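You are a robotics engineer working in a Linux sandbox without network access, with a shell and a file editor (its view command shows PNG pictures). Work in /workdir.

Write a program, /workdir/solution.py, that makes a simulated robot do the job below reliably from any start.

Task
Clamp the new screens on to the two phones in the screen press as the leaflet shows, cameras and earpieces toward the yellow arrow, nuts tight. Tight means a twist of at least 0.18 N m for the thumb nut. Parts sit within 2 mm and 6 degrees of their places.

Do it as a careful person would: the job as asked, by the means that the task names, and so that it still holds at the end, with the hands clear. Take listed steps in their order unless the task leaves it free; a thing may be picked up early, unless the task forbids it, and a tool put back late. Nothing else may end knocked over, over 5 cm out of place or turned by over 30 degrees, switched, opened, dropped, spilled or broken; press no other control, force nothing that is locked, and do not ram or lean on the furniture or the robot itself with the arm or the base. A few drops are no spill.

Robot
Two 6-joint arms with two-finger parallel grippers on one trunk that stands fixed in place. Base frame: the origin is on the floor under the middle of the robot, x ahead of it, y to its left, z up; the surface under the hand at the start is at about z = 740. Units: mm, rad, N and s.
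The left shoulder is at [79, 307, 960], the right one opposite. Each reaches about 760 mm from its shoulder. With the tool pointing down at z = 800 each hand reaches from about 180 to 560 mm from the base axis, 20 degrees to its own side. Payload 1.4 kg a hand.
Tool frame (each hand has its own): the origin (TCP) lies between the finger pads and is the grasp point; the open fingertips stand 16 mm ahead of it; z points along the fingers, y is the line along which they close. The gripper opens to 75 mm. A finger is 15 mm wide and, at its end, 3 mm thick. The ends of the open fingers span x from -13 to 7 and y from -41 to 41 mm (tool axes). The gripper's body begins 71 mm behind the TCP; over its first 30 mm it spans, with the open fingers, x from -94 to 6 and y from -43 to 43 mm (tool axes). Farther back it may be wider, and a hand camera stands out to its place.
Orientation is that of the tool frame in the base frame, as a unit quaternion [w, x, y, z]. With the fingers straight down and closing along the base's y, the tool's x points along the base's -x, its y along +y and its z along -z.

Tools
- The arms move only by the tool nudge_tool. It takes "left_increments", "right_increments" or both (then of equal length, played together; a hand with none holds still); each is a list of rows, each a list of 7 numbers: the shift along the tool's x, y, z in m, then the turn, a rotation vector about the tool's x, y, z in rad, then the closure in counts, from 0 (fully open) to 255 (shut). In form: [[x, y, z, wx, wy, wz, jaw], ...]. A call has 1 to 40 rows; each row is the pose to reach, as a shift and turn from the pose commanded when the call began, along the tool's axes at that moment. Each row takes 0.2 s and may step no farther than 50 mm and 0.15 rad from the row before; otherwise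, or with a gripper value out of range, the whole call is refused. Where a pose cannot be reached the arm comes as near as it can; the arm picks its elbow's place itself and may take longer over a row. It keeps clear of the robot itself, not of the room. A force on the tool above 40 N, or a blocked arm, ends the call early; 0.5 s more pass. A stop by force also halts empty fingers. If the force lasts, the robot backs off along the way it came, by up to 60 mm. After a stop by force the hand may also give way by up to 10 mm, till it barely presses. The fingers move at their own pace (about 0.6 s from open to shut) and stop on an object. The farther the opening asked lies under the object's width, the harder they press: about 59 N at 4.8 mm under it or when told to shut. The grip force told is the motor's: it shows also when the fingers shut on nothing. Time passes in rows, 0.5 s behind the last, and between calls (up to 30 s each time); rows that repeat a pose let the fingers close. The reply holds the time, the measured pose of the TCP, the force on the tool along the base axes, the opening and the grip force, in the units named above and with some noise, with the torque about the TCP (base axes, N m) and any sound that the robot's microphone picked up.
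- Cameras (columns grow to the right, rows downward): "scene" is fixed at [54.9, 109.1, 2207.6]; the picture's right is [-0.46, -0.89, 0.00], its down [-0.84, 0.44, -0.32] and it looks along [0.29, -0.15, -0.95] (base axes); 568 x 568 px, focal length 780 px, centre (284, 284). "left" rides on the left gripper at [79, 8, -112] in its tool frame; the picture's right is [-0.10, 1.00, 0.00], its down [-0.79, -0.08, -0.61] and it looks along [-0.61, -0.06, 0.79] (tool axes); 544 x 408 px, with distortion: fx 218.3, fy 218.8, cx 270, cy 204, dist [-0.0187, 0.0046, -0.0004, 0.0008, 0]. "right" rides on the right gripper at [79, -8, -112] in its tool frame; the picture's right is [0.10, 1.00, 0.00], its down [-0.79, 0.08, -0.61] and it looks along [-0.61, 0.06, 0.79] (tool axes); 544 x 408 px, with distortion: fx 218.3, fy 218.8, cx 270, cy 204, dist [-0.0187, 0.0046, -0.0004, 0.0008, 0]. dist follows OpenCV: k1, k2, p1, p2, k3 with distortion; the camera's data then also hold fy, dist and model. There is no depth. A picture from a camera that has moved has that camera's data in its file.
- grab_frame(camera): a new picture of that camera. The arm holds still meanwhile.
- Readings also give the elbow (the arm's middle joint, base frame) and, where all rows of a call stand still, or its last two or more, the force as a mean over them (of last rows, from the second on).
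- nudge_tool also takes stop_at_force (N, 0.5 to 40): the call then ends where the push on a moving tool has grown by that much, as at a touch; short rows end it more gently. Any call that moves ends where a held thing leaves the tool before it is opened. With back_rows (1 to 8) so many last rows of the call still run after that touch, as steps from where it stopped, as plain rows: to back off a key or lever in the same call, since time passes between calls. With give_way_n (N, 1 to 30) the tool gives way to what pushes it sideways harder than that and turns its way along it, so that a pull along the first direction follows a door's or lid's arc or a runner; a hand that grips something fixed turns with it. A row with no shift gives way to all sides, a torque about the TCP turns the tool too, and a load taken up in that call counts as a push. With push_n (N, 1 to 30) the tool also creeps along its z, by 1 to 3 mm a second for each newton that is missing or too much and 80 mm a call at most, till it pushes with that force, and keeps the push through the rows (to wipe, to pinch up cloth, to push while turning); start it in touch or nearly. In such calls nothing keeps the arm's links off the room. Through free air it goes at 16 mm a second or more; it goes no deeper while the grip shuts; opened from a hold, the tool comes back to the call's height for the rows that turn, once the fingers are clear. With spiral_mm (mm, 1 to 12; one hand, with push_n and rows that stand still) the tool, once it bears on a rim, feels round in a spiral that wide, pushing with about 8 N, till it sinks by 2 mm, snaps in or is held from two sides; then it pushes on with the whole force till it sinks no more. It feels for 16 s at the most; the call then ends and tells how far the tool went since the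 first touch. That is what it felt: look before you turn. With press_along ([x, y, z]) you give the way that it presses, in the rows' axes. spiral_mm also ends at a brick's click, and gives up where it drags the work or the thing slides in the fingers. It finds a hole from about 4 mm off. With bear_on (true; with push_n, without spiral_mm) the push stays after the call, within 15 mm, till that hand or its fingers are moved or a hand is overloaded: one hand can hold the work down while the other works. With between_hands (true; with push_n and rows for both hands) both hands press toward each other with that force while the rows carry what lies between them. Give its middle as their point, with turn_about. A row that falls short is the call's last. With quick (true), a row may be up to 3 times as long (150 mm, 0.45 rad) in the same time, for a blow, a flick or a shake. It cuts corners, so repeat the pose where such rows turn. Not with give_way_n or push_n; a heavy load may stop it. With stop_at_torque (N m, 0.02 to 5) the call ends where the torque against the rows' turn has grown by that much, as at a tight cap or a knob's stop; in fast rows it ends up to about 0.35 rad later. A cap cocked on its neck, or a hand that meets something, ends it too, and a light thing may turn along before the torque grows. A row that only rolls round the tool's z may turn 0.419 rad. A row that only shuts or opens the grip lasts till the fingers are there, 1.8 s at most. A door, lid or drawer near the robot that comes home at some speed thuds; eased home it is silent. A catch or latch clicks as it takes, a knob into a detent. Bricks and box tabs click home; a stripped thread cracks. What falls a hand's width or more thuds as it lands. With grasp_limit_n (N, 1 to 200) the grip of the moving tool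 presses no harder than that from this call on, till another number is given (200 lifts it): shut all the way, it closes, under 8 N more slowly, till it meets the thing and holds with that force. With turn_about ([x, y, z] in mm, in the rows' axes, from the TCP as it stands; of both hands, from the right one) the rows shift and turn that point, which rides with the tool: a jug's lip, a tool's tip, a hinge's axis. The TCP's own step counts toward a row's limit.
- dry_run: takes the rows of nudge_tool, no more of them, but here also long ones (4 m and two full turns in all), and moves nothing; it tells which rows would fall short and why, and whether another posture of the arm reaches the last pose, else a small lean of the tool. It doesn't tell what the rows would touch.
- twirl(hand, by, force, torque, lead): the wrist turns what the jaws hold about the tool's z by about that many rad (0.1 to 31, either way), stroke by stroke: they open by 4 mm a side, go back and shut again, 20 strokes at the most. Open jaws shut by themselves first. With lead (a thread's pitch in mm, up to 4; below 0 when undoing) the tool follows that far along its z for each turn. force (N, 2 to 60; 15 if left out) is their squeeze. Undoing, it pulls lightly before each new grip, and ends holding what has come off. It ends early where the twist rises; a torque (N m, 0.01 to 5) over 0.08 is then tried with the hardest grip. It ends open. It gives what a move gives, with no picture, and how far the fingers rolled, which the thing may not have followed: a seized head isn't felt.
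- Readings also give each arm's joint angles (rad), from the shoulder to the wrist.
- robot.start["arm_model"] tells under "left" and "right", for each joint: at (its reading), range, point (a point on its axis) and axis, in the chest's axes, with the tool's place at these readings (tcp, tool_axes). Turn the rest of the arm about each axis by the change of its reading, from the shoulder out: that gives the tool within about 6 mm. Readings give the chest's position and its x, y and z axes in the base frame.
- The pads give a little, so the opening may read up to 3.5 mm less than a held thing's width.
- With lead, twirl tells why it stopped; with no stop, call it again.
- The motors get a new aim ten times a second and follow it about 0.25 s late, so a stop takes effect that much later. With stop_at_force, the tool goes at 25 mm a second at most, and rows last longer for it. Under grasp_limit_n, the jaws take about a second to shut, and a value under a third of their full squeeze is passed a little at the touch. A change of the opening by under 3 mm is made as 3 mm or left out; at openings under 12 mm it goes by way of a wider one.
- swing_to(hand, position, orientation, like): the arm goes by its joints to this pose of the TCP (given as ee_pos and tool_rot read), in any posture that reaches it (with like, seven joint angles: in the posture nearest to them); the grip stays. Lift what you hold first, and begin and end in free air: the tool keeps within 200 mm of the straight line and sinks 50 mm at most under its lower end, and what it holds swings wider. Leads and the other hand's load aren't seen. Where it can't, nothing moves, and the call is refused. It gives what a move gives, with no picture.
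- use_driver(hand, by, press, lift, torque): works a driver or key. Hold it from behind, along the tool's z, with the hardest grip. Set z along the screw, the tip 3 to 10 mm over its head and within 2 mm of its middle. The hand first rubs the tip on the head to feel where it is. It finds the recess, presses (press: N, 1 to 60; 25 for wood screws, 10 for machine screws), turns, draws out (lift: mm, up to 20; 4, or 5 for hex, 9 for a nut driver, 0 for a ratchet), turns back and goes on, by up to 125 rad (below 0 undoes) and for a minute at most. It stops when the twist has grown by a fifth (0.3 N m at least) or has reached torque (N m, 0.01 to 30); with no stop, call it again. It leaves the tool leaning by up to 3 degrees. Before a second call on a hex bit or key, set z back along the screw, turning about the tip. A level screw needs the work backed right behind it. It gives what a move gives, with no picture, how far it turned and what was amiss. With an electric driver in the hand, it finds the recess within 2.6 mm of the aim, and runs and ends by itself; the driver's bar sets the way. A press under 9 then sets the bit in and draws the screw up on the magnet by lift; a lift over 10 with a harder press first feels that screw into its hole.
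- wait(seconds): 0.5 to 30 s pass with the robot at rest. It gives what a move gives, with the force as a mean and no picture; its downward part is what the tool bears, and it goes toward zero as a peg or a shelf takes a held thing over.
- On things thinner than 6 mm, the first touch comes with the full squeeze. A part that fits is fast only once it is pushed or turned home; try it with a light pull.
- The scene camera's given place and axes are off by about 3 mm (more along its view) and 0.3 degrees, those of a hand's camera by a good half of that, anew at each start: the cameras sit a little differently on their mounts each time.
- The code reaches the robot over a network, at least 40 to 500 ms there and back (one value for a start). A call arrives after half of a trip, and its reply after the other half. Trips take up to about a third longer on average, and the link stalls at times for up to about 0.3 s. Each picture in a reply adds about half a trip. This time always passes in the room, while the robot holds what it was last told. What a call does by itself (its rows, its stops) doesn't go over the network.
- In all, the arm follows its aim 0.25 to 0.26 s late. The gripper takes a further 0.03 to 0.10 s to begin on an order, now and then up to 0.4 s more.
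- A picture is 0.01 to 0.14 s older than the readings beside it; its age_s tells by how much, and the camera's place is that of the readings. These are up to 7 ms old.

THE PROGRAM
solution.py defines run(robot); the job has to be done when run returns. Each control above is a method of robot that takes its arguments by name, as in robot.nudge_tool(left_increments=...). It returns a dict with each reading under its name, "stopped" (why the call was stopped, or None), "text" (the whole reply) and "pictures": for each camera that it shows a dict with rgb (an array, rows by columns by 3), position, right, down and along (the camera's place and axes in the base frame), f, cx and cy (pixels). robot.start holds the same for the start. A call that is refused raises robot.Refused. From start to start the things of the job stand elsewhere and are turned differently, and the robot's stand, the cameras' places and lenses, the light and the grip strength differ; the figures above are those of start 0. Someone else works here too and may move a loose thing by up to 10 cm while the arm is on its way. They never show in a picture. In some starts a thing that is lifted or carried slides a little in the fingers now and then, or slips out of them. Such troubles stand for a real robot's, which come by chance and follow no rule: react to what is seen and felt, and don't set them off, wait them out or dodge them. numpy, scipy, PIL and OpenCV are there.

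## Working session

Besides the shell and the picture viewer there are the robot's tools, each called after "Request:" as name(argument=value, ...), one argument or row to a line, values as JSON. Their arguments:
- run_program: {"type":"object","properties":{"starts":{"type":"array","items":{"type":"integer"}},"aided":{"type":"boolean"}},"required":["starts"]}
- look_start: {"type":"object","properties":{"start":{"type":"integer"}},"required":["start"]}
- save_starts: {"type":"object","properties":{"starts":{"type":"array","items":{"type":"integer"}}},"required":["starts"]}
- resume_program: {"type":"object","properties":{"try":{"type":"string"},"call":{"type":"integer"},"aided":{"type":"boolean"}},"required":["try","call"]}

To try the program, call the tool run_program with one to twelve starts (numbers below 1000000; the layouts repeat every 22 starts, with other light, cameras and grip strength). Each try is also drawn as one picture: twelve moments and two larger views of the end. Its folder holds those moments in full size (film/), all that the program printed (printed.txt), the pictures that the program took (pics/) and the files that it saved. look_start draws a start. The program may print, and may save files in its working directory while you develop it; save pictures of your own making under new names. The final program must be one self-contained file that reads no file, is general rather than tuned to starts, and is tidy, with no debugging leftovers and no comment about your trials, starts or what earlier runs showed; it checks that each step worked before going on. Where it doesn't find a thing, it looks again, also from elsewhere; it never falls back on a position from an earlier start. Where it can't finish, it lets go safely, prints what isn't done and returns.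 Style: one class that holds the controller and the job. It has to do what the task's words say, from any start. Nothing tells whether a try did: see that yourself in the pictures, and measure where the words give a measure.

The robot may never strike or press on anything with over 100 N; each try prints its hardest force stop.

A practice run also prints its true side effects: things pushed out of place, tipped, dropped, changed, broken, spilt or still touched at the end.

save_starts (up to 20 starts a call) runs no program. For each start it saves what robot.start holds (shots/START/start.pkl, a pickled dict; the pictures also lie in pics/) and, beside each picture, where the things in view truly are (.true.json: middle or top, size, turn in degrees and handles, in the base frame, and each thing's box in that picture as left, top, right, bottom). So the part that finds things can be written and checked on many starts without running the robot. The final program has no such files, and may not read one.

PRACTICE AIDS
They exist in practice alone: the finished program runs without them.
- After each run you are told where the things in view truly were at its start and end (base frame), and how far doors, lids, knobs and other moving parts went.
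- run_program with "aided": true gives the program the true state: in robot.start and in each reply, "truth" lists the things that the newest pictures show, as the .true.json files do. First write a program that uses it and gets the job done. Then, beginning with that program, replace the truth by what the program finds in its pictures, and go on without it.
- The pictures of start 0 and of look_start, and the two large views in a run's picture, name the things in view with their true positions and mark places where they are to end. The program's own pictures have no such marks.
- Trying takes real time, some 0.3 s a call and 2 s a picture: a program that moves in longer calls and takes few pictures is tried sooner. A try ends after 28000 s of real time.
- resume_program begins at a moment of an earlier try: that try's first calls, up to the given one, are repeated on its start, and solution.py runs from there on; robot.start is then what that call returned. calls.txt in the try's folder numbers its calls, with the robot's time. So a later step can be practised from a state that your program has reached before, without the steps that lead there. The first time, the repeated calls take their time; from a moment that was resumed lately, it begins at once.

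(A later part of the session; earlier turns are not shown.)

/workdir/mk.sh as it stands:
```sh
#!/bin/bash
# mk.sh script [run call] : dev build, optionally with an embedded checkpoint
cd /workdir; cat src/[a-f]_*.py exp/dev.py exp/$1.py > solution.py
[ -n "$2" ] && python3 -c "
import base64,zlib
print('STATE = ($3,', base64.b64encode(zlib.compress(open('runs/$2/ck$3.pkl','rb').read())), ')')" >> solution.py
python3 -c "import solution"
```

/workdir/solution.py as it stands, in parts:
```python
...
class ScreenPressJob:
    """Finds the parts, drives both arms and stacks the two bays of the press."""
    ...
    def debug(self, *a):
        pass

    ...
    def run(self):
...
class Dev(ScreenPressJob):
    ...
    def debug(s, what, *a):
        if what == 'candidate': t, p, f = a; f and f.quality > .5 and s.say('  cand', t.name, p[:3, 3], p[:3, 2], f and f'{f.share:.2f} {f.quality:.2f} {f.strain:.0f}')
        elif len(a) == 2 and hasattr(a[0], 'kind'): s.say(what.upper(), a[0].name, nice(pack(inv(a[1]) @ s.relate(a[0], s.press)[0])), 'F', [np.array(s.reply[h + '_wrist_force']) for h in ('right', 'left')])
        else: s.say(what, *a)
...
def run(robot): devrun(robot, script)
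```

```bash
cd /workdir && sed -n 1,250p src/e_job.py
```

```text
    # Finding the parts.

    def seek(self, view, things):
        """Seeks the things in a view. The table, and so the room up to the wall on the right, reaches a little past each."""
        for thing in things:
            if not thing.found and (view.fits or thing is self.press):
                self.search(view, thing)
                if thing.found and thing is self.black_screen:
                    expected = 0 if thing.last is None else heading(thing.last)
                    if self.earpiece_ahead(view, thing) + 0.25 * np.cos(heading(thing.local) - expected) < 0:
                        self.turn_round(thing)
            if thing.found:
                margin = 280 if thing is self.press else 30
                self.wall = min(self.wall, apply(self.pose(thing), thing.pieces[0].points)[:, 1].min() - margin)

    def survey(self, things, near=None):
        """Looks over the table, from more and more places, till these things are on the map."""
        right, left = self.arms
        stations = [(arm, x, y, z, 0, lean * DEG)
                    for arm, y, z in ((right, -260, 1000), (left, 130, 1000), (right, -430, 970), (right, -100, 970),
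                                      (left, 300, 970), (left, 40, 950))
                    for x, lean in ((390, 5), (260, 0), (510, 22))]
        stations += [(arm, 250, y, 890, 0, -0.2) for arm, y in ((right, -480), (right, -120), (left, 120))]
        if near is not None:
            stations.sort(key=lambda station: norm(station[1:3] - near[:2] + (250 * station[5], 0)))
            arm = min(self.arms, key=lambda arm: norm(arm.shoulder - near) + 60 * arm.parked)
            stations[:0] = [(arm, max(near[0] + ahead, 260), near[1], z, yaw, 0)
                            for ahead, z, yaw in ((25, 890, 0), (-25, 900, 0), (25, 870, 0.7), (25, 870, -0.7))]
        for arm, x, y, z, yaw, lean in stations:
            if all(thing.found for thing in things) and (near is not None or all(a.surveyed for a in self.arms)):
                break
            pose = self.within_reach(arm, hand_pose((x, max(y, self.wall + 100), z), yaw, lean))
            if self.leeway(arm, pose) < 0:
                continue
            self.use(arm)
            arm.jaw = 0
            self.travel(arm, pose)
            view = self.take_view(arm)
            self.fit_fingers(view)
            self.track(view)
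            self.seek(view, things)
            arm.surveyed = True
        return all(thing.found for thing in things)

    def turn_round(self, thing):
        """Swaps the ends of a thing's frame."""
        change = np.eye(len(self.cov))
        change[thing.states, thing.states] = adjoint(spin(np.pi))
        thing.local, self.cov = thing.local @ spin(np.pi), change @ self.cov @ change.T

    def earpiece_ahead(self, view, screen):
        """How much more clearly the earpiece slot shows at a screen's front end than at its back."""
        pose = self.relate(screen, view.arm.camera)[0]
        marks = []
        for end in (1, -1):
            slot, beside = (project(view.picture, apply(pose, lattice((51, y, 2.7), (54, y + 8, 2.7), 0.5) * (end, end, 1)))
                            for y in (-6, -21))
            if not sample(view.free, np.r_[slot, beside], cv2.INTER_NEAREST).all():
                return 0.0
            marks.append(np.log((sample(view.light, slot).mean() + 0.003) / (sample(view.light, beside).mean() + 0.003)))
        self.debug("earpiece", marks)
        return (marks[0] - marks[1]) * (1 if screen.name == "black screen" else -1)

    # Planning a grip.

    @staticmethod
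    def jaw_gap(thing, grip):
        return min(np.ptp(thing.pieces[0].corners @ grip[:3, 1]) + 14, 75)

    def grip_pose(self, thing, yaw, lean, back=0.0):
        """The tool in a part's frame, with the fingers' lowest corner at the height that suits the part."""
        centre = np.clip(lean / (40 * DEG), -1, 1) * 4
        on_riser = thing.parent is self.table and abs(thing.local[2, 3] - RISER) < 1.5
        height = max(self.TIP_HEIGHT[thing.kind], -1 if on_riser else 0.3) + (7 - abs(centre)) * np.sin(abs(lean))
        return spin(yaw) @ hand_pose((-back, 0, height), 0, lean) @ frame((-centre, 0, -16))

    def room_at(self, points, thing, margins=0.0):
        """How far these points stay from all things but this one."""
        room, margins = 20.0, np.broadcast_to(margins, len(points))
        for other in self.things + self.fixtures:
            if other.found and other is not thing:
                local = apply(inv(self.pose(other)), points)
                near = (np.abs(local[:, :2]) < other.size[:2] / 2 + 27).all(1) & (local[:, 2] < POST_TOP + 12)
                for piece in other.pieces if near.any() else ():
                    low, high = (*piece.outline.min(0), piece.bottom), (*piece.outline.max(0), piece.top)
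                    room = min(room, (box_distance(local[near], low, high) - margins[near]).min())
        return room

    def clearance(self, tool, thing, opening):
        """The room that the open hand has at this pose, apart from the thing that it handles."""
        fingers, body = apply(raised(tool, 6), self.finger_points(opening)), apply(tool, BODY_POINTS)
        room = self.room_at(np.r_[fingers, body], thing, np.r_[np.zeros(len(fingers)), np.full(len(body), 6)])
        return min(room, body[:, 2].min() - self.pose(self.table)[2, 3] - 3)

    def outlook(self, tool, thing):
        """The room around the camera's line of sight to a nut; other parts are too long to be hidden."""
        lines = [np.linspace(apply(tool, (0, 0, 14)) + (0, 0, 9), apply(raised(tool, up), CAMERA), 30) for up in (0, 45)]
        return self.room_at(np.vstack(lines), thing) if thing.kind == "nut" else np.inf

    def platform_room(self, arm, tool, opening, *more_points):
        """The room that the hand has as it comes down past the platform, both truly and by the readings."""
        def room(pose):
            return box_distance(np.maximum(apply(pose, points), (-np.inf, -np.inf, PLATFORM[0, 2])), *PLATFORM).min() - self.berth

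        points = np.vstack([self.finger_points(opening), BODY_POINTS, *more_points])
        true = room(tool)
        return true if true > 25 else min(true, room(forward(arm.shoulder, self.aim(arm, tool))[0]))

    def overhang(self, tool, pose, thing):
        """How far the hand stands out behind a far part, where the leaflet may be leaning."""
        edge = max(apply(pose, thing.pieces[0].points)[:, 0].max() + 12, self.pose(self.press)[0, 3] + 140)
        body = apply(tool, BODY_POINTS)
        return (body[:, 0] - edge - 0.5 * (body[:, 2] - self.pose(self.table)[2, 3])).max()

    def stance_cost(self, arm, thing, pose, grip, lift):
        """What speaks against gripping the part like this at this pose, and lifting it; infinite if it can't be."""
        tool = pose @ grip
        leeway = self.leeway(arm, tool)
        leeway = leeway if leeway < 0 else min(leeway, self.leeway(arm, raised(tool, lift)))
        if leeway < 0.02 or self.overhang(tool, pose, thing) > 0:
            return np.inf
        gap = self.jaw_gap(thing, grip)
        room = min(self.clearance(tool, thing, gap), self.platform_room(arm, tool, gap, SIGHT_LINE))
        if room < 1:
            return np.inf
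        outlook = self.outlook(tool, thing)
        cramp = 3 * max(5 - min(room, outlook), 0) + 200 * (outlook < 1)
        stretch = max(0.85 + STRAIGHT - self.posture(arm, tool)[2], 0)
        tried = sum(norm(pack(inv(stance) @ tool)[3:]) < 8 * DEG for stance in thing.stances)
        outside = max(self.wall - apply(tool, BODY_POINTS)[:, 1].min(), 0)
        return 80 * max(0.12 - leeway, 0) + cramp + 35 * stretch + 4 * tried**2 + outside

    def plan(self, thing, start, goal, lift=15.0, rough=False):
        """The best arm and grip that take a part from start to goal in one go, or None.
        For a nut that need only get there roughly, the hand may lean farther."""
        is_round, keyed = thing.kind == "nut", thing.kind in ("phone", "screen")
        yaws = np.arange(0, 360, 180 if not is_round else 4 if rough else 12) * DEG
        leans = [*range(-25, self.MOST_LEAN[thing.kind] + 1, 5), *(range(38, 57) if rough and is_round else ())]
        options = itertools.product(leans, (0,) if is_round else (0, 10, -10, 20, -20))
        best = SimpleNamespace(cost=np.inf)
        options = [(abs(lean - 4) + 2 * max(lean - 42, 0) + abs(back), lean * DEG, back) for lean, back in options]
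        for base, lean, back in sorted(options):
            grips = [self.grip_pose(thing, yaw, lean, back) for yaw in yaws]
            for arm in self.arms if base < best.cost else ():
                costs = np.array([self.stance_cost(arm, thing, start, grip, 15) for grip in grips], float)[:, None]
                if np.isfinite(costs).any():
                    costs = base + costs + [self.stance_cost(arm, thing, goal, grip, lift) for grip in grips]
                    costs[~np.eye(len(yaws), dtype=bool) & keyed] = np.inf
                    i, j = np.unravel_index(costs.argmin(), costs.shape)
                    if costs[i, j] < best.cost:
                        best = SimpleNamespace(cost=costs[i, j], arm=arm, grip=grips[i], lean=lean,
                                               turn=spin(yaws[j] - yaws[i]))
        return best if best.cost < np.inf else None

    def fits_at(self, thing, pose, gap=8, ignored=()):
        """Whether a thing at this pose would lie clear of the others, and of the trays unless it is on top of them."""
        half = thing.corners.max(0) * (1, 1, 0)
        points, height = apply(pose, lattice(-half, half, 8)), (pose - self.pose(self.table))[2, 3]
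        for other in self.things + [fixture for fixture in self.fixtures if fixture.size[2] > height + 5.5]:
            if other.found and other not in (thing, *ignored):
                reach = other.corners.max(0)[:2]
                if box_distance(apply(inv(self.pose(other)), points)[:, :2], -reach, reach).min() < gap:
                    return False
        return True

    def plan_relay(self, thing, goal, lift, limit):
        """The plan that takes a part to a vacated place from which its goal costs less than limit, and that place."""
        start, table = self.pose(thing), self.pose(self.table)
        for yaws in ((0,),) if thing.kind == "nut" else ((0, 180), (25, -25, 155, 205), (60, -60, 120, -120), (90, -90)):
            best = (np.inf, None, None)
            for spot, yaw in itertools.product(self.spots, yaws):
                pose = table @ spot @ spin(yaw * DEG)
                on_riser = spot[2, 3] > RISER / 2
                if (on_riser and (not thing.rest or yaw % 180)) or not self.fits_at(thing, pose):
                    continue
                second = self.plan(thing, pose, goal, lift)
                first = second and second.cost < limit and self.plan(thing, start, pose, rough=True)
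                if first:
                    cost = first.cost + 2 * second.cost + 60 * (thing.kind == "screen" and not on_riser)
                    best = min(best, (cost, first, spot @ spin(yaw * DEG) @ first.turn), key=lambda entry: entry[0])
            if best[1]:
                return best[1:]
        return None

    def odd_grips(self, thing):
        """The ways to grip a fallen part about its middle. A nut may be taken from any side,
        but it keeps its attitude only if the fingers close square to its axis."""
        start, is_round = self.pose(thing), thing.kind == "nut"
        middle, ground = apply(start, thing.middle), apply(start, thing.corners)[:, 2].min()
        along = np.arctan2(start[1, 2], start[0, 2]) if is_round else heading(start)
        variants = (range(0, 360, 15), range(-30, 31, 15), [0]) if is_round else ([0, 180], [0], [0, 6, 10, 14, 17])
        plans = []
        for arm, lean, skew, bank, height in itertools.product(self.arms, range(-45, 55, 9), *variants):
            side = frame(middle + (0, 0, height), (0, 0, along + skew * DEG))
            tool = side @ frame(turn=(bank * DEG, 0, 0)) @ hand_pose(ORIGIN, 0, lean * DEG) @ frame((0, 0, -10))
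            fingers = apply(tool, self.finger_points(self.jaw_gap(thing, inv(start) @ tool)))
            grip = inv(start) @ raised(tool, max(ground + 1 - fingers[:, 2].min(), 0))
            slant = abs(grip[2, 1]) * is_round
            cost = self.stance_cost(arm, thing, start, grip, 15) + (abs(lean - 4) + 2 * abs(bank)) / 3 + 4 * height
            plans.append(SimpleNamespace(cost=cost + 100 * slant * np.sqrt(1.1 - slant**2), arm=arm, grip=grip,
                                         lean=lean * DEG, axis=side[:3, int(is_round)], square=slant < 0.3))
        return sorted((plan for plan in plans if plan.cost < np.inf), key=lambda plan: plan.cost)

    def tippings(self, thing, plans, turn):
        """The plans that allow a fallen part to be turned this far toward upright, each with the part's attitude after that."""
        start, steepest = self.pose(thing), (57 if thing.kind == "nut" else 77) * DEG
        for plan, way in itertools.product(plans, (1, -1) if turn else (1,)):
            tipped = frame(turn=plan.axis * way * turn * DEG) @ frame(-apply(start, thing.middle)) @ start
            if tipped[2, 2] > start[2, 2] - 0.01 and (tipped @ plan.grip)[2, 2] < -np.cos(steepest) and (plan.square or not turn):
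                lowest = apply(tipped, np.r_[thing.corners, apply(plan.grip, self.finger_points(25))])[:, 2].min()
                yield plan, raised(tipped, -lowest)

    def plan_tipping(self, thing):
        """The plan for gripping a fallen part, and a pose at a vacated place from which it drops the right way up.
        One on its back gets on to its side first, and one that is hard to get at may only be moved."""
        table, is_round = self.pose(self.table), thing.kind == "nut"
        tilt = np.arccos(np.clip(self.pose(thing)[2, 2], -1, 1)) / DEG
        turns = [min(tilt, 45) if tilt < 125 else 72, 0]
        if is_round:
            turns = np.maximum(min(tilt, 90) - np.array([0, 9, 17, 90]), 0)
        best, plans = (np.inf, None, None), self.odd_grips(thing)
        for turn in turns:
            tippings = itertools.islice(self.tippings(thing, plans, turn), 100)
            for (plan, tipped), spot, yaw in itertools.product(tippings, self.spots, np.arange(0, 360, 30) * DEG):
                place = frame(spot[:3, 3], (0, 0, yaw)) @ tipped
                cost = plan.cost + 2 * (turns[0] - turn) + (10 * (1 + place[0, 2]) if is_round else 30 * (1 - place[2, 2]))
                cost += abs(norm(place[:2, 3] - plan.arm.shoulder[:2]) - 400) / 10
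                if cost < best[0] and spot[2, 3] < RISER / 2:
                    cost += self.stance_cost(plan.arm, thing, table @ place, plan.grip, 30)
                    if cost < best[0] and self.fits_at(thing, table @ place):
                        best = (cost, plan, place)
        if best[1] is None:
            self.lose(thing)
            raise RuntimeError(f"the {thing.name} has fallen where neither hand can get at it")
        return best[1:]

    def plan_drag(self, thing):
        """The arm, tool pose and shift that draw a thing to where it can be gripped; at worst it may shove a nut along."""
        start = self.pose(thing)
        angles = np.array([0, 30, -30, 180, 90, -90, 60, -60, 135, -135]) * DEG
        for gap, angle, length in [*itertools.product((20, 8), angles, (50, 70, 30)), *itertools.product([1], angles, (25, 45))]:
            shift = frame((length * np.cos(angle), length * np.sin(angle), 0))
            short = blend(start, shift @ start, 0.8)
            if not (self.fits_at(thing, shift @ start, gap, self.nuts * (gap == 1)) and self.plan(thing, short, short)):
                continue
            best = SimpleNamespace(merit=-np.inf)
            for along, lean, yaw, arm in itertools.product((0, 0.2, -0.2), range(-25, 31, 5), (90, -90), self.arms):
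                top = apply(start, thing.size * (along, 0, 1))
                tool = hand_pose(top, heading(start) + yaw * DEG, lean * DEG) @ frame((-7 * np.sign(lean), 0, -16))
                way = [raised(tool, 30), *[blend(tool, shift @ tool, share) for share in np.linspace(0, 1, 7)]]
```

```bash
cd /workdir && sed -n 251,500p src/e_job.py; cat exp/dev.py exp/x5.py
```

```text
                if min(self.leeway(arm, pose) for pose in way) > 0.05:
                    room = min(self.platform_room(arm, tool, 75), *[self.clearance(pose, thing, 75) - 2 for pose in way])
                    merit = min(room, 8) - 20 * abs(along) - abs(lean) / 10
                    if room > 1 and merit > best.merit:
                        best = SimpleNamespace(merit=merit, arm=arm, grip=inv(start) @ tool, shift=shift)
            if best.merit > -np.inf:
                return best
        self.lose(thing)
        raise RuntimeError(f"neither hand can get at the {thing.name}")

    # Handling a part.

    def lose(self, thing):
        thing.found, thing.known, thing.last = False, False, self.relate(thing, self.table)[0]

    def sight(self, arm, thing):
        """Looks at a thing that is about to be gripped, and takes it off the map if it has gone. A nut may just be hidden."""
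        view = self.look(arm, *[self.press] * (thing.parent is self.press), thing)
        if thing.number in view.fits:
            return view
        if thing.kind == "nut" and self.visible_edges(view, thing, self.draw_labels(view))[1] < 0.4:
            return view
        self.lose(thing)
        if thing.tumbled:
            self.search(view, thing)
        raise RuntimeError(f"the {thing.name} is not where it was")

    def pick(self, thing, plan):
        def goal():
            return self.pose(thing) @ plan.grip

        arm = plan.arm
        self.use(arm)
        narrow = int(255 * (1 - self.jaw_gap(thing, plan.grip) / 75))
        arm.jaw = 0 if self.platform_room(arm, goal(), 75) > 3 else narrow
        thing.stances.append(goal())
        self.travel(arm, raised(goal(), 45))
        view = self.sight(arm, thing)
        if thing.kind == "screen" and self.earpiece_ahead(view, thing) < -0.25:
            self.turn_round(thing)
            raise RuntimeError("the earpiece is at the other end")
        arm.jaw = narrow
        tolerance = spread(2 if thing.kind == "nut" else 4, 1.5, 0.8, 0.8, 2.5, 2) * (1.5 if thing.tumbled else 1)
        room = self.clearance(goal(), thing, self.jaw_gap(thing, plan.grip))
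        if room < -0.5:
            raise RuntimeError(f"there is no room for the fingers beside the {thing.name}")
        try:
            self.servo(arm, arm.tool, goal, tolerance, lambda: self.sight(arm, thing), PLATE_TOP * (room < 8), give=3.5)
        except RuntimeError:
            if thing.tumbled:
                self.lose(thing)
            raise
        self.set_jaws(arm, 0, grasp_limit_n=self.SQUEEZE[thing.kind])
        if not self.grips(arm, thing):
            self.lose(thing)
            raise RuntimeError(f"the fingers missed the {thing.name}")
        self.hold(arm, thing)
        self.look(arm, thing)

    def hold(self, arm, thing):
        """Hangs a thing on the tool in the map; the fingers have centred it between them."""
        thing.home = self.relate(thing, self.table)[0]
        if abs(thing.home[2, 3] - thing.rest) < 1 and thing.home[2, 2] > np.cos(DEG):
            self.spots.append(thing.home)
        self.attach(thing, arm.tool)
        arm.held = thing
        if thing.kind != "nut" and not thing.tumbled:
            across = thing.local[1, :2]
            thing.local = thing.local @ spin(-np.arctan(across[0] / across[1]))
        thing.local[1, 3] -= apply(thing.local, thing.middle)[1]
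        self.loosen(thing, spread(0.7, 0.7, 0.2, 0.4, 0.3, 0.5))

    def let_go(self, arm, parent, place):
        """Opens the fingers just over a pose on the table or the press, and draws the hand away."""
        thing, arm.held = arm.held, None
        self.attach(thing, parent)
        self.settle(thing, place, spread(99, 99, 1.2, 0.7, 0.7, 999))
        self.set_jaws(arm, self.opening(arm) + 15)
        tool = self.pose(arm.tool)
        if thing.tumbled:
            self.lose(thing)
        self.glide(arm, self.within_reach(arm, tool @ frame((0, 0, -45)) if thing.tumbled else raised(tool, 45)))

    def set_down(self, arm, place):
        """Lays the held thing at a pose on the table. A nut that has tipped in the fingers is left to right itself."""
        def goal():
            tip = pack(inv(gripped) @ thing.local)[3:] * (thing.kind == "nut" or thing.tumbled)
            return self.pose(self.table) @ raised(place, 1 + 8 * norm(tip)) @ frame(turn=tip)

        thing, gripped = arm.held, arm.held.local
        self.travel(arm, raised(goal(), 14) @ inv(thing.local))
        self.look(arm, thing)
        try:
            self.servo(arm, thing, goal, spread(3, 3, 2, 3, 3, 3), lambda: self.look(arm, thing))
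        except RuntimeError:
            if self.pose(thing)[2, 3] > goal()[2, 3] + 20 or not self.grips(arm, thing):
                raise
        self.let_go(arm, self.table, place)

    def settle(self, thing, place, sigmas):
        """Tells the map that a thing has come to rest at this pose on its parent; a nut may be turned any way."""
        information = np.diag(sigmas**-2)
        if thing.kind == "nut":
            place = place @ spin(heading(inv(place) @ thing.local))
        self.loosen(thing, spread(0.7, 0.7, 2.5, 2, 2, 0.7))
        self.fuse(thing, thing.parent, information, information @ pack(inv(thing.local) @ place))

    def drag(self, thing, plan):
        """Presses the fingertips on a thing and draws it over the table."""
        def goal():
            return raised(self.pose(thing) @ plan.grip, 2)

        arm = plan.arm
        self.use(arm)
        arm.jaw = 0
        self.travel(arm, raised(plan.shift @ goal(), 40))
        self.sight(arm, thing)
        self.glide(arm, raised(goal(), 15))
        self.servo(arm, arm.tool, goal, spread(3, 5, 2, 1, 4, 4), lambda: self.look(arm, thing))
        shares = np.r_[np.zeros(5), eased(norm(plan.shift[:3, 3]) / 4)]
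        path = [self.aim(arm, raised(blend(goal(), plan.shift @ goal(), share), -2)) for share in shares]
        down = np.outer(np.minimum(np.arange(len(path)) * 1.3, 5), (0, 0, -1))
        self.drive(arm, path, down + np.outer(shares, plan.shift[:3, 3] / norm(plan.shift[:3, 3])))
        self.drive(arm, [arm.joints])
        self.glide(arm, self.within_reach(arm, raised(self.pose(arm.tool), 45)))
        self.lose(thing)
        thing.last = plan.shift @ thing.last

    def misfit(self, thing, seat):
        """How far a part is shifted and turned from a pose in the press."""
        return pack(inv(seat) @ self.relate(thing, self.press)[0])

    def watch(self, arm):
        """Looks at the press and at the part in the hand."""
        view = self.look(arm, self.press, arm.held)
        if arm.held.number not in view.fits and (arm.held is not self.black_screen or not self.sees_press(view)):
            raise RuntimeError(f"the {arm.held.name} has shifted in the fingers")
        return view

    def centre(self, arm, place, tolerance, straight=0.0, give=0.0):
        """Brings the held part to a pose in the press, which may lie straight mm deep in a pocket."""
        def observe():
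            self.watch(arm)
            if straight and self.misfit(arm.held, place)[2] > 0.6 * straight:
                raise RuntimeError(f"the {arm.held.name} has caught on the mould")

        self.servo(arm, arm.held, lambda: self.pose(self.press) @ place, tolerance, observe, straight, give)

    def carrying(self, arm, place):
        """The tool's pose at which the held part has a pose in the press."""
        return self.pose(self.press) @ place @ inv(arm.held.local)

    def engage(self, arm, mouth, tolerance):
        """Lines the held part up over its posts and lowers it a little; if it sits on their tips, tries round about."""
        thing = arm.held
        for x, y in ((0, 0), (0, 0), (1.5, 0), (-1.5, 0), (0, 1.3), (0, -1.3), (2.8, 0), (-2.8, 0)):
            place = frame((x, y, 0)) @ mouth
            self.centre(arm, raised(place, 4), tolerance)
            self.glide(arm, self.carrying(arm, raised(place, -4)), 1.3)
            self.watch(arm)
            self.debug("sunk", thing, mouth)
            miss = self.misfit(thing, place)
            if miss[2] + abs(miss[4]) * thing.size[0] / 2 < -0.8 and np.abs(miss[:2]).max() < 2.2:
                return
        raise RuntimeError(f"the {thing.name} does not go in")

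    def lower(self, arm, seat):
        """Slides the held part down the posts, and works it to and fro where it catches."""
        thing, stuck = arm.held, False
        for number in range(14):
            before = self.misfit(thing, seat)[2]
            depth = min(before + stuck, 5 if stuck else 13 if before > 34 else 40)
            heights = np.linspace(before + 1.5 * stuck, before - depth, 19 if stuck else 13)
            path = [self.aim(arm, self.carrying(arm, raised(seat, height))) for height in heights]
            sway = np.sin(np.arange(len(path)) * np.pi / 3) * (4.5 if stuck else 1.2 * (depth < 14))
            way = apply(spin((1 + number // 2 * 0.5) * np.pi / 2), self.pose(self.press)[:3, 0])
            self.drive(arm, path, np.outer(sway, way) - (0, 0, 1))
            self.watch(arm)
            self.debug("lowered", thing, seat)
            after = self.misfit(thing, seat)[2]
            if after < (4 if stuck else 1.5):
                return
            stuck = before - after < max(depth - 3, 1.5)
        raise RuntimeError(f"the {thing.name} is stuck")

    def slide_on(self, arm, seat):
        """Puts the held mould or bar over its posts."""
        mouth = raised(seat, POST_TOP - seat[2, 3])
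        self.travel(arm, self.carrying(arm, raised(mouth, 14)))
        self.watch(arm)
        self.engage(arm, mouth, spread(0.8, 0.7, 3, 1.5, 1, 0.35))
        self.lower(arm, seat)
        self.drive(arm, [arm.joints])

    def set_on(self, arm, seat):
        """Puts the held nut over its post, and lowers it on to the thread."""
        mouth = raised(seat, POST_TOP - seat[2, 3])
        self.travel(arm, self.carrying(arm, raised(mouth, 14)))
        self.watch(arm)
        self.engage(arm, mouth, spread(0.7, 0.7, 3, 2, 2, 30))
        self.glide(arm, self.carrying(arm, seat), 1.3, (0, 0, -1))
        self.watch(arm)
        self.debug("lowered", arm.held, seat)
        self.drive(arm, [arm.joints])

    def lay_in(self, arm, seat):
        """Brings the held part in between the posts, and centres it just over its seat in the mould."""
        thing = arm.held
        mouth = raised(seat, BRACKET_TOP - seat[2, 3])
        gate = frame((0, np.sign(seat[1, 3]) * 85, -8)) @ mouth
        if self.relate(thing, self.press)[0][1, 3] / gate[1, 3] > 0.9:
            self.travel(arm, self.carrying(arm, gate))
            self.look(arm, self.press, thing)
        self.travel(arm, self.carrying(arm, raised(mouth, 12)))
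        self.watch(arm)
        self.centre(arm, raised(mouth, 4), spread(1.3, 1.3, 3, 2, 1.5, 1))
        gap, straight = {"screen": (3.2, 0), "phone": (1.8, 11)}.get(thing.kind, (1.8, 0))
        self.centre(arm, raised(seat, gap), spread(0.7, 0.6, 1.8, 1.5, 1.2, 0.6), straight, give=1)
        self.debug("lowered", thing, seat)

    def insert(self, arm, thing, seat):
        """Takes the held part to its seat, lets it go and looks where it has come to lie."""
        method = {"mould": self.slide_on, "bar": self.slide_on, "nut": self.set_on}.get(thing.kind, self.lay_in)
        for tries_left in (2, 1, 0):
            try:
                method(arm, seat)
                break
            except RuntimeError as error:
                self.debug("HITCH", error)
                if not tries_left or not self.grips(arm, thing):
                    raise
        self.let_go(arm, self.press, seat)
        self.sight(arm, thing)
        self.debug("seated", thing, seat)


import pickle, time, traceback
np.set_printoptions(precision=1, suppress=True, linewidth=200)
def nice(x): return np.r_[x[:3], x[3:] / DEG]
T0, LIMIT = time.time(), 7000
class Recorder:
    def __init__(s, robot): s._r = robot; s.log = []; s.start = robot.start; s.Refused = robot.Refused
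    def __getattr__(s, n):
        def f(**k):
            if time.time() - T0 > LIMIT: raise TimeoutError('dev limit')
            try: r = getattr(s._r, n)(**k)
            except s.Refused as e:
                s.log.append((n, k, str(e))); raise
            c = {a: b for a, b in r.items() if a not in ('pictures',)}
            c['pictures'] = {a: {**b, 'rgb': cv2.imencode('.png', np.asarray(b['rgb']))[1]} for a, b in r.get('pictures', {}).items()}
            s.log.append((n, k, c)); return r
        return f
class Dev(ScreenPressJob):
    lines = []
    def say(s, *a): s.lines.append(f'[{len(s.robot.log)}] ' + ' '.join(str(x) for x in a))
    def debug(s, what, *a):
        if what == 'candidate': t, p, f = a; f and f.quality > .5 and s.say('  cand', t.name, p[:3, 3], p[:3, 2], f and f'{f.share:.2f} {f.quality:.2f} {f.strain:.0f}')
        elif len(a) == 2 and hasattr(a[0], 'kind'): s.say(what.upper(), a[0].name, nice(pack(inv(a[1]) @ s.relate(a[0], s.press)[0])), 'F', [np.array(s.reply[h + '_wrist_force']) for h in ('right', 'left')])
        else: s.say(what, *a)
    def trace_servo(s, node, e, tol): s.say('   servo', getattr(node, 'name', 'tool'), nice(e), f'{np.abs(e / tol).max():.1f}')
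    def track(s, view, first=()):
        super().track(view, first); s.view = view
        s.say('      see', ' '.join(f"{''.join(w[:3] for w in s.nodes[n].name.split())}:{f.quality:.2f}/{f.strain:.0f}{'M' * int(f.moved)}" for n, f in view.fits.items()), '' if view.arm.held is None else nice(pack(inv(view.arm.held.local))))
    def drive(s, arm, path, *a, **k):
        q = arm.joints
        try: super().drive(arm, path, *a, **k)
        finally: s.say('      drive', arm.name[0], len(path), 'want', np.round((path[-1] - q) * 1e3).astype(int), 'miss', np.round((arm.joints - path[-1]) * 1e3).astype(int), 'sag', np.round(arm.sag * 1e3).astype(int))
    def set_jaws(s, arm, o, **k):
        super().set_jaws(arm, o, **k); s.say('   jaws', o, s.opening(arm), s.reply[arm.name + '_grasp_force'])
    def pick(s, t, p):
        if hasattr(s.robot, '_r') and isinstance(s.robot, Recorder): checkpoint(s)
        s.say('PICK', t.name, p.arm.name, f'lean {p.lean / DEG:.0f} cost {p.cost:.0f}', p.grip[:3, 3], 'at', s.pose(t)[:3, 3]); super().pick(t, p)
    def run_down(s, n, gap=None):
        if isinstance(s.robot, Recorder): checkpoint(s)
        s.say('TURN', n.local[:2, 3].round(), gap); super().run_down(n, gap)
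    def drag(s, t, p): s.say('DRAG', t.name, s.pose(t)[:3, 3], p.shift[:2, 3]); super().drag(t, p)
    def set_down(s, a, p): s.say('DOWN', p[:3, 3].round()); super().set_down(a, p)
    def send(s, arm, *a, **k):
        try: super().send(arm, *a, **k)
        finally:
            for l in s.reply.get('text', '').splitlines():
                if 'sound' in l or 'hear' in l or 'microphone' in l: s.say('SOUND', l)
def upgrade(job):
    job.black_screen = job.screens[0]
    for n in job.nodes: vars(n).setdefault('kind', None)
    for t in job.things:
        c = t.name.split()[0]; t.pieces = globals()[t.kind + '_shape'](*[c] * (c != t.kind))
        vars(t).setdefault('tumbled', False); t.middle = t.pieces[0].corners.mean(0); t.corners = np.vstack([p.corners for p in t.pieces])
    if not hasattr(job, 'fixtures'):
        job.fixtures, seen = [], []
        for p in [p for p in job.spots if p[2, 3] > 9] + [t.local for t in job.phones + job.screens if t.found and not hasattr(t, 'home')]:
            if all(norm((p - q)[:3, 3]) > 60 for q in seen): seen.append(p); job.add_tray(job.add_node(job.table, p, np.zeros(6)))
def restore(cls, rec):
    import base64, zlib
    job = cls.__new__(cls); vars(job).update(pickle.loads(zlib.decompress(base64.b64decode(STATE[1])))); upgrade(job); job.robot = rec; BASE[0] = STATE[0]; return job
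STATE = None
def devrun(robot, script):
    rec = Recorder(robot); job = restore(Dev, rec) if STATE else Dev(rec); t0 = time.time()
    try: script(job)
    except Exception: job.say(traceback.format_exc()); print(traceback.format_exc().splitlines()[-1])
    open('dev.txt', 'w').write('\n'.join(job.lines) + '\n')
    pickle.dump((robot.start, rec.log), open('log.pkl', 'wb')); print('calls', len(rec.log), 'real', round(time.time() - t0), 'cpu', round(time.process_time()))
def checkpoint(job):
    d = {k: v for k, v in vars(job).items() if k not in ('robot', 'view')}; d['reply'] = {k: v for k, v in job.reply.items() if k != 'pictures'}
    pickle.dump(d, open(f'ck{len(job.robot.log) + BASE[0]}.pkl', 'wb'))
BASE = [0]
def script(job): job.run()
def run(robot): devrun(robot, script)
```

```bash
cd /workdir && cat > mkfinal.py <<'EOF'
import glob, re
text = ''.join(open(f).read() for f in sorted(glob.glob('src/[a-f]_*.py')))
text = re.sub(r'\n    def (debug|trace_servo)\(self, \*a\):\n        pass\n', '', text)
text = text.replace('''            except RuntimeError as error:
                self.debug("HITCH", error)
''', '''            except RuntimeError:
''')
text = re.sub(r'^ *self\.(debug|trace_servo)\(.*\n', '', text, flags=re.M)
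text = text.rstrip('\n') + '\n\n\ndef run(robot):\n    ScreenPressJob(robot).run()\n'
assert 'debug' not in text and 'trace_servo' not in text
open('solution.py', 'w').write(text)
compile(text, 'solution.py', 'exec')
print(len(text.splitlines()), 'lines')
EOF
python3 mkfinal.py; python3 -m pyflakes solution.py 2>&1 | head; cp solution.py final_a.py; rm -rf src_048; cp -r src src_048; ./mk.sh x5
```

```text
1763 lines
python3.13: No module named pyflakes
```

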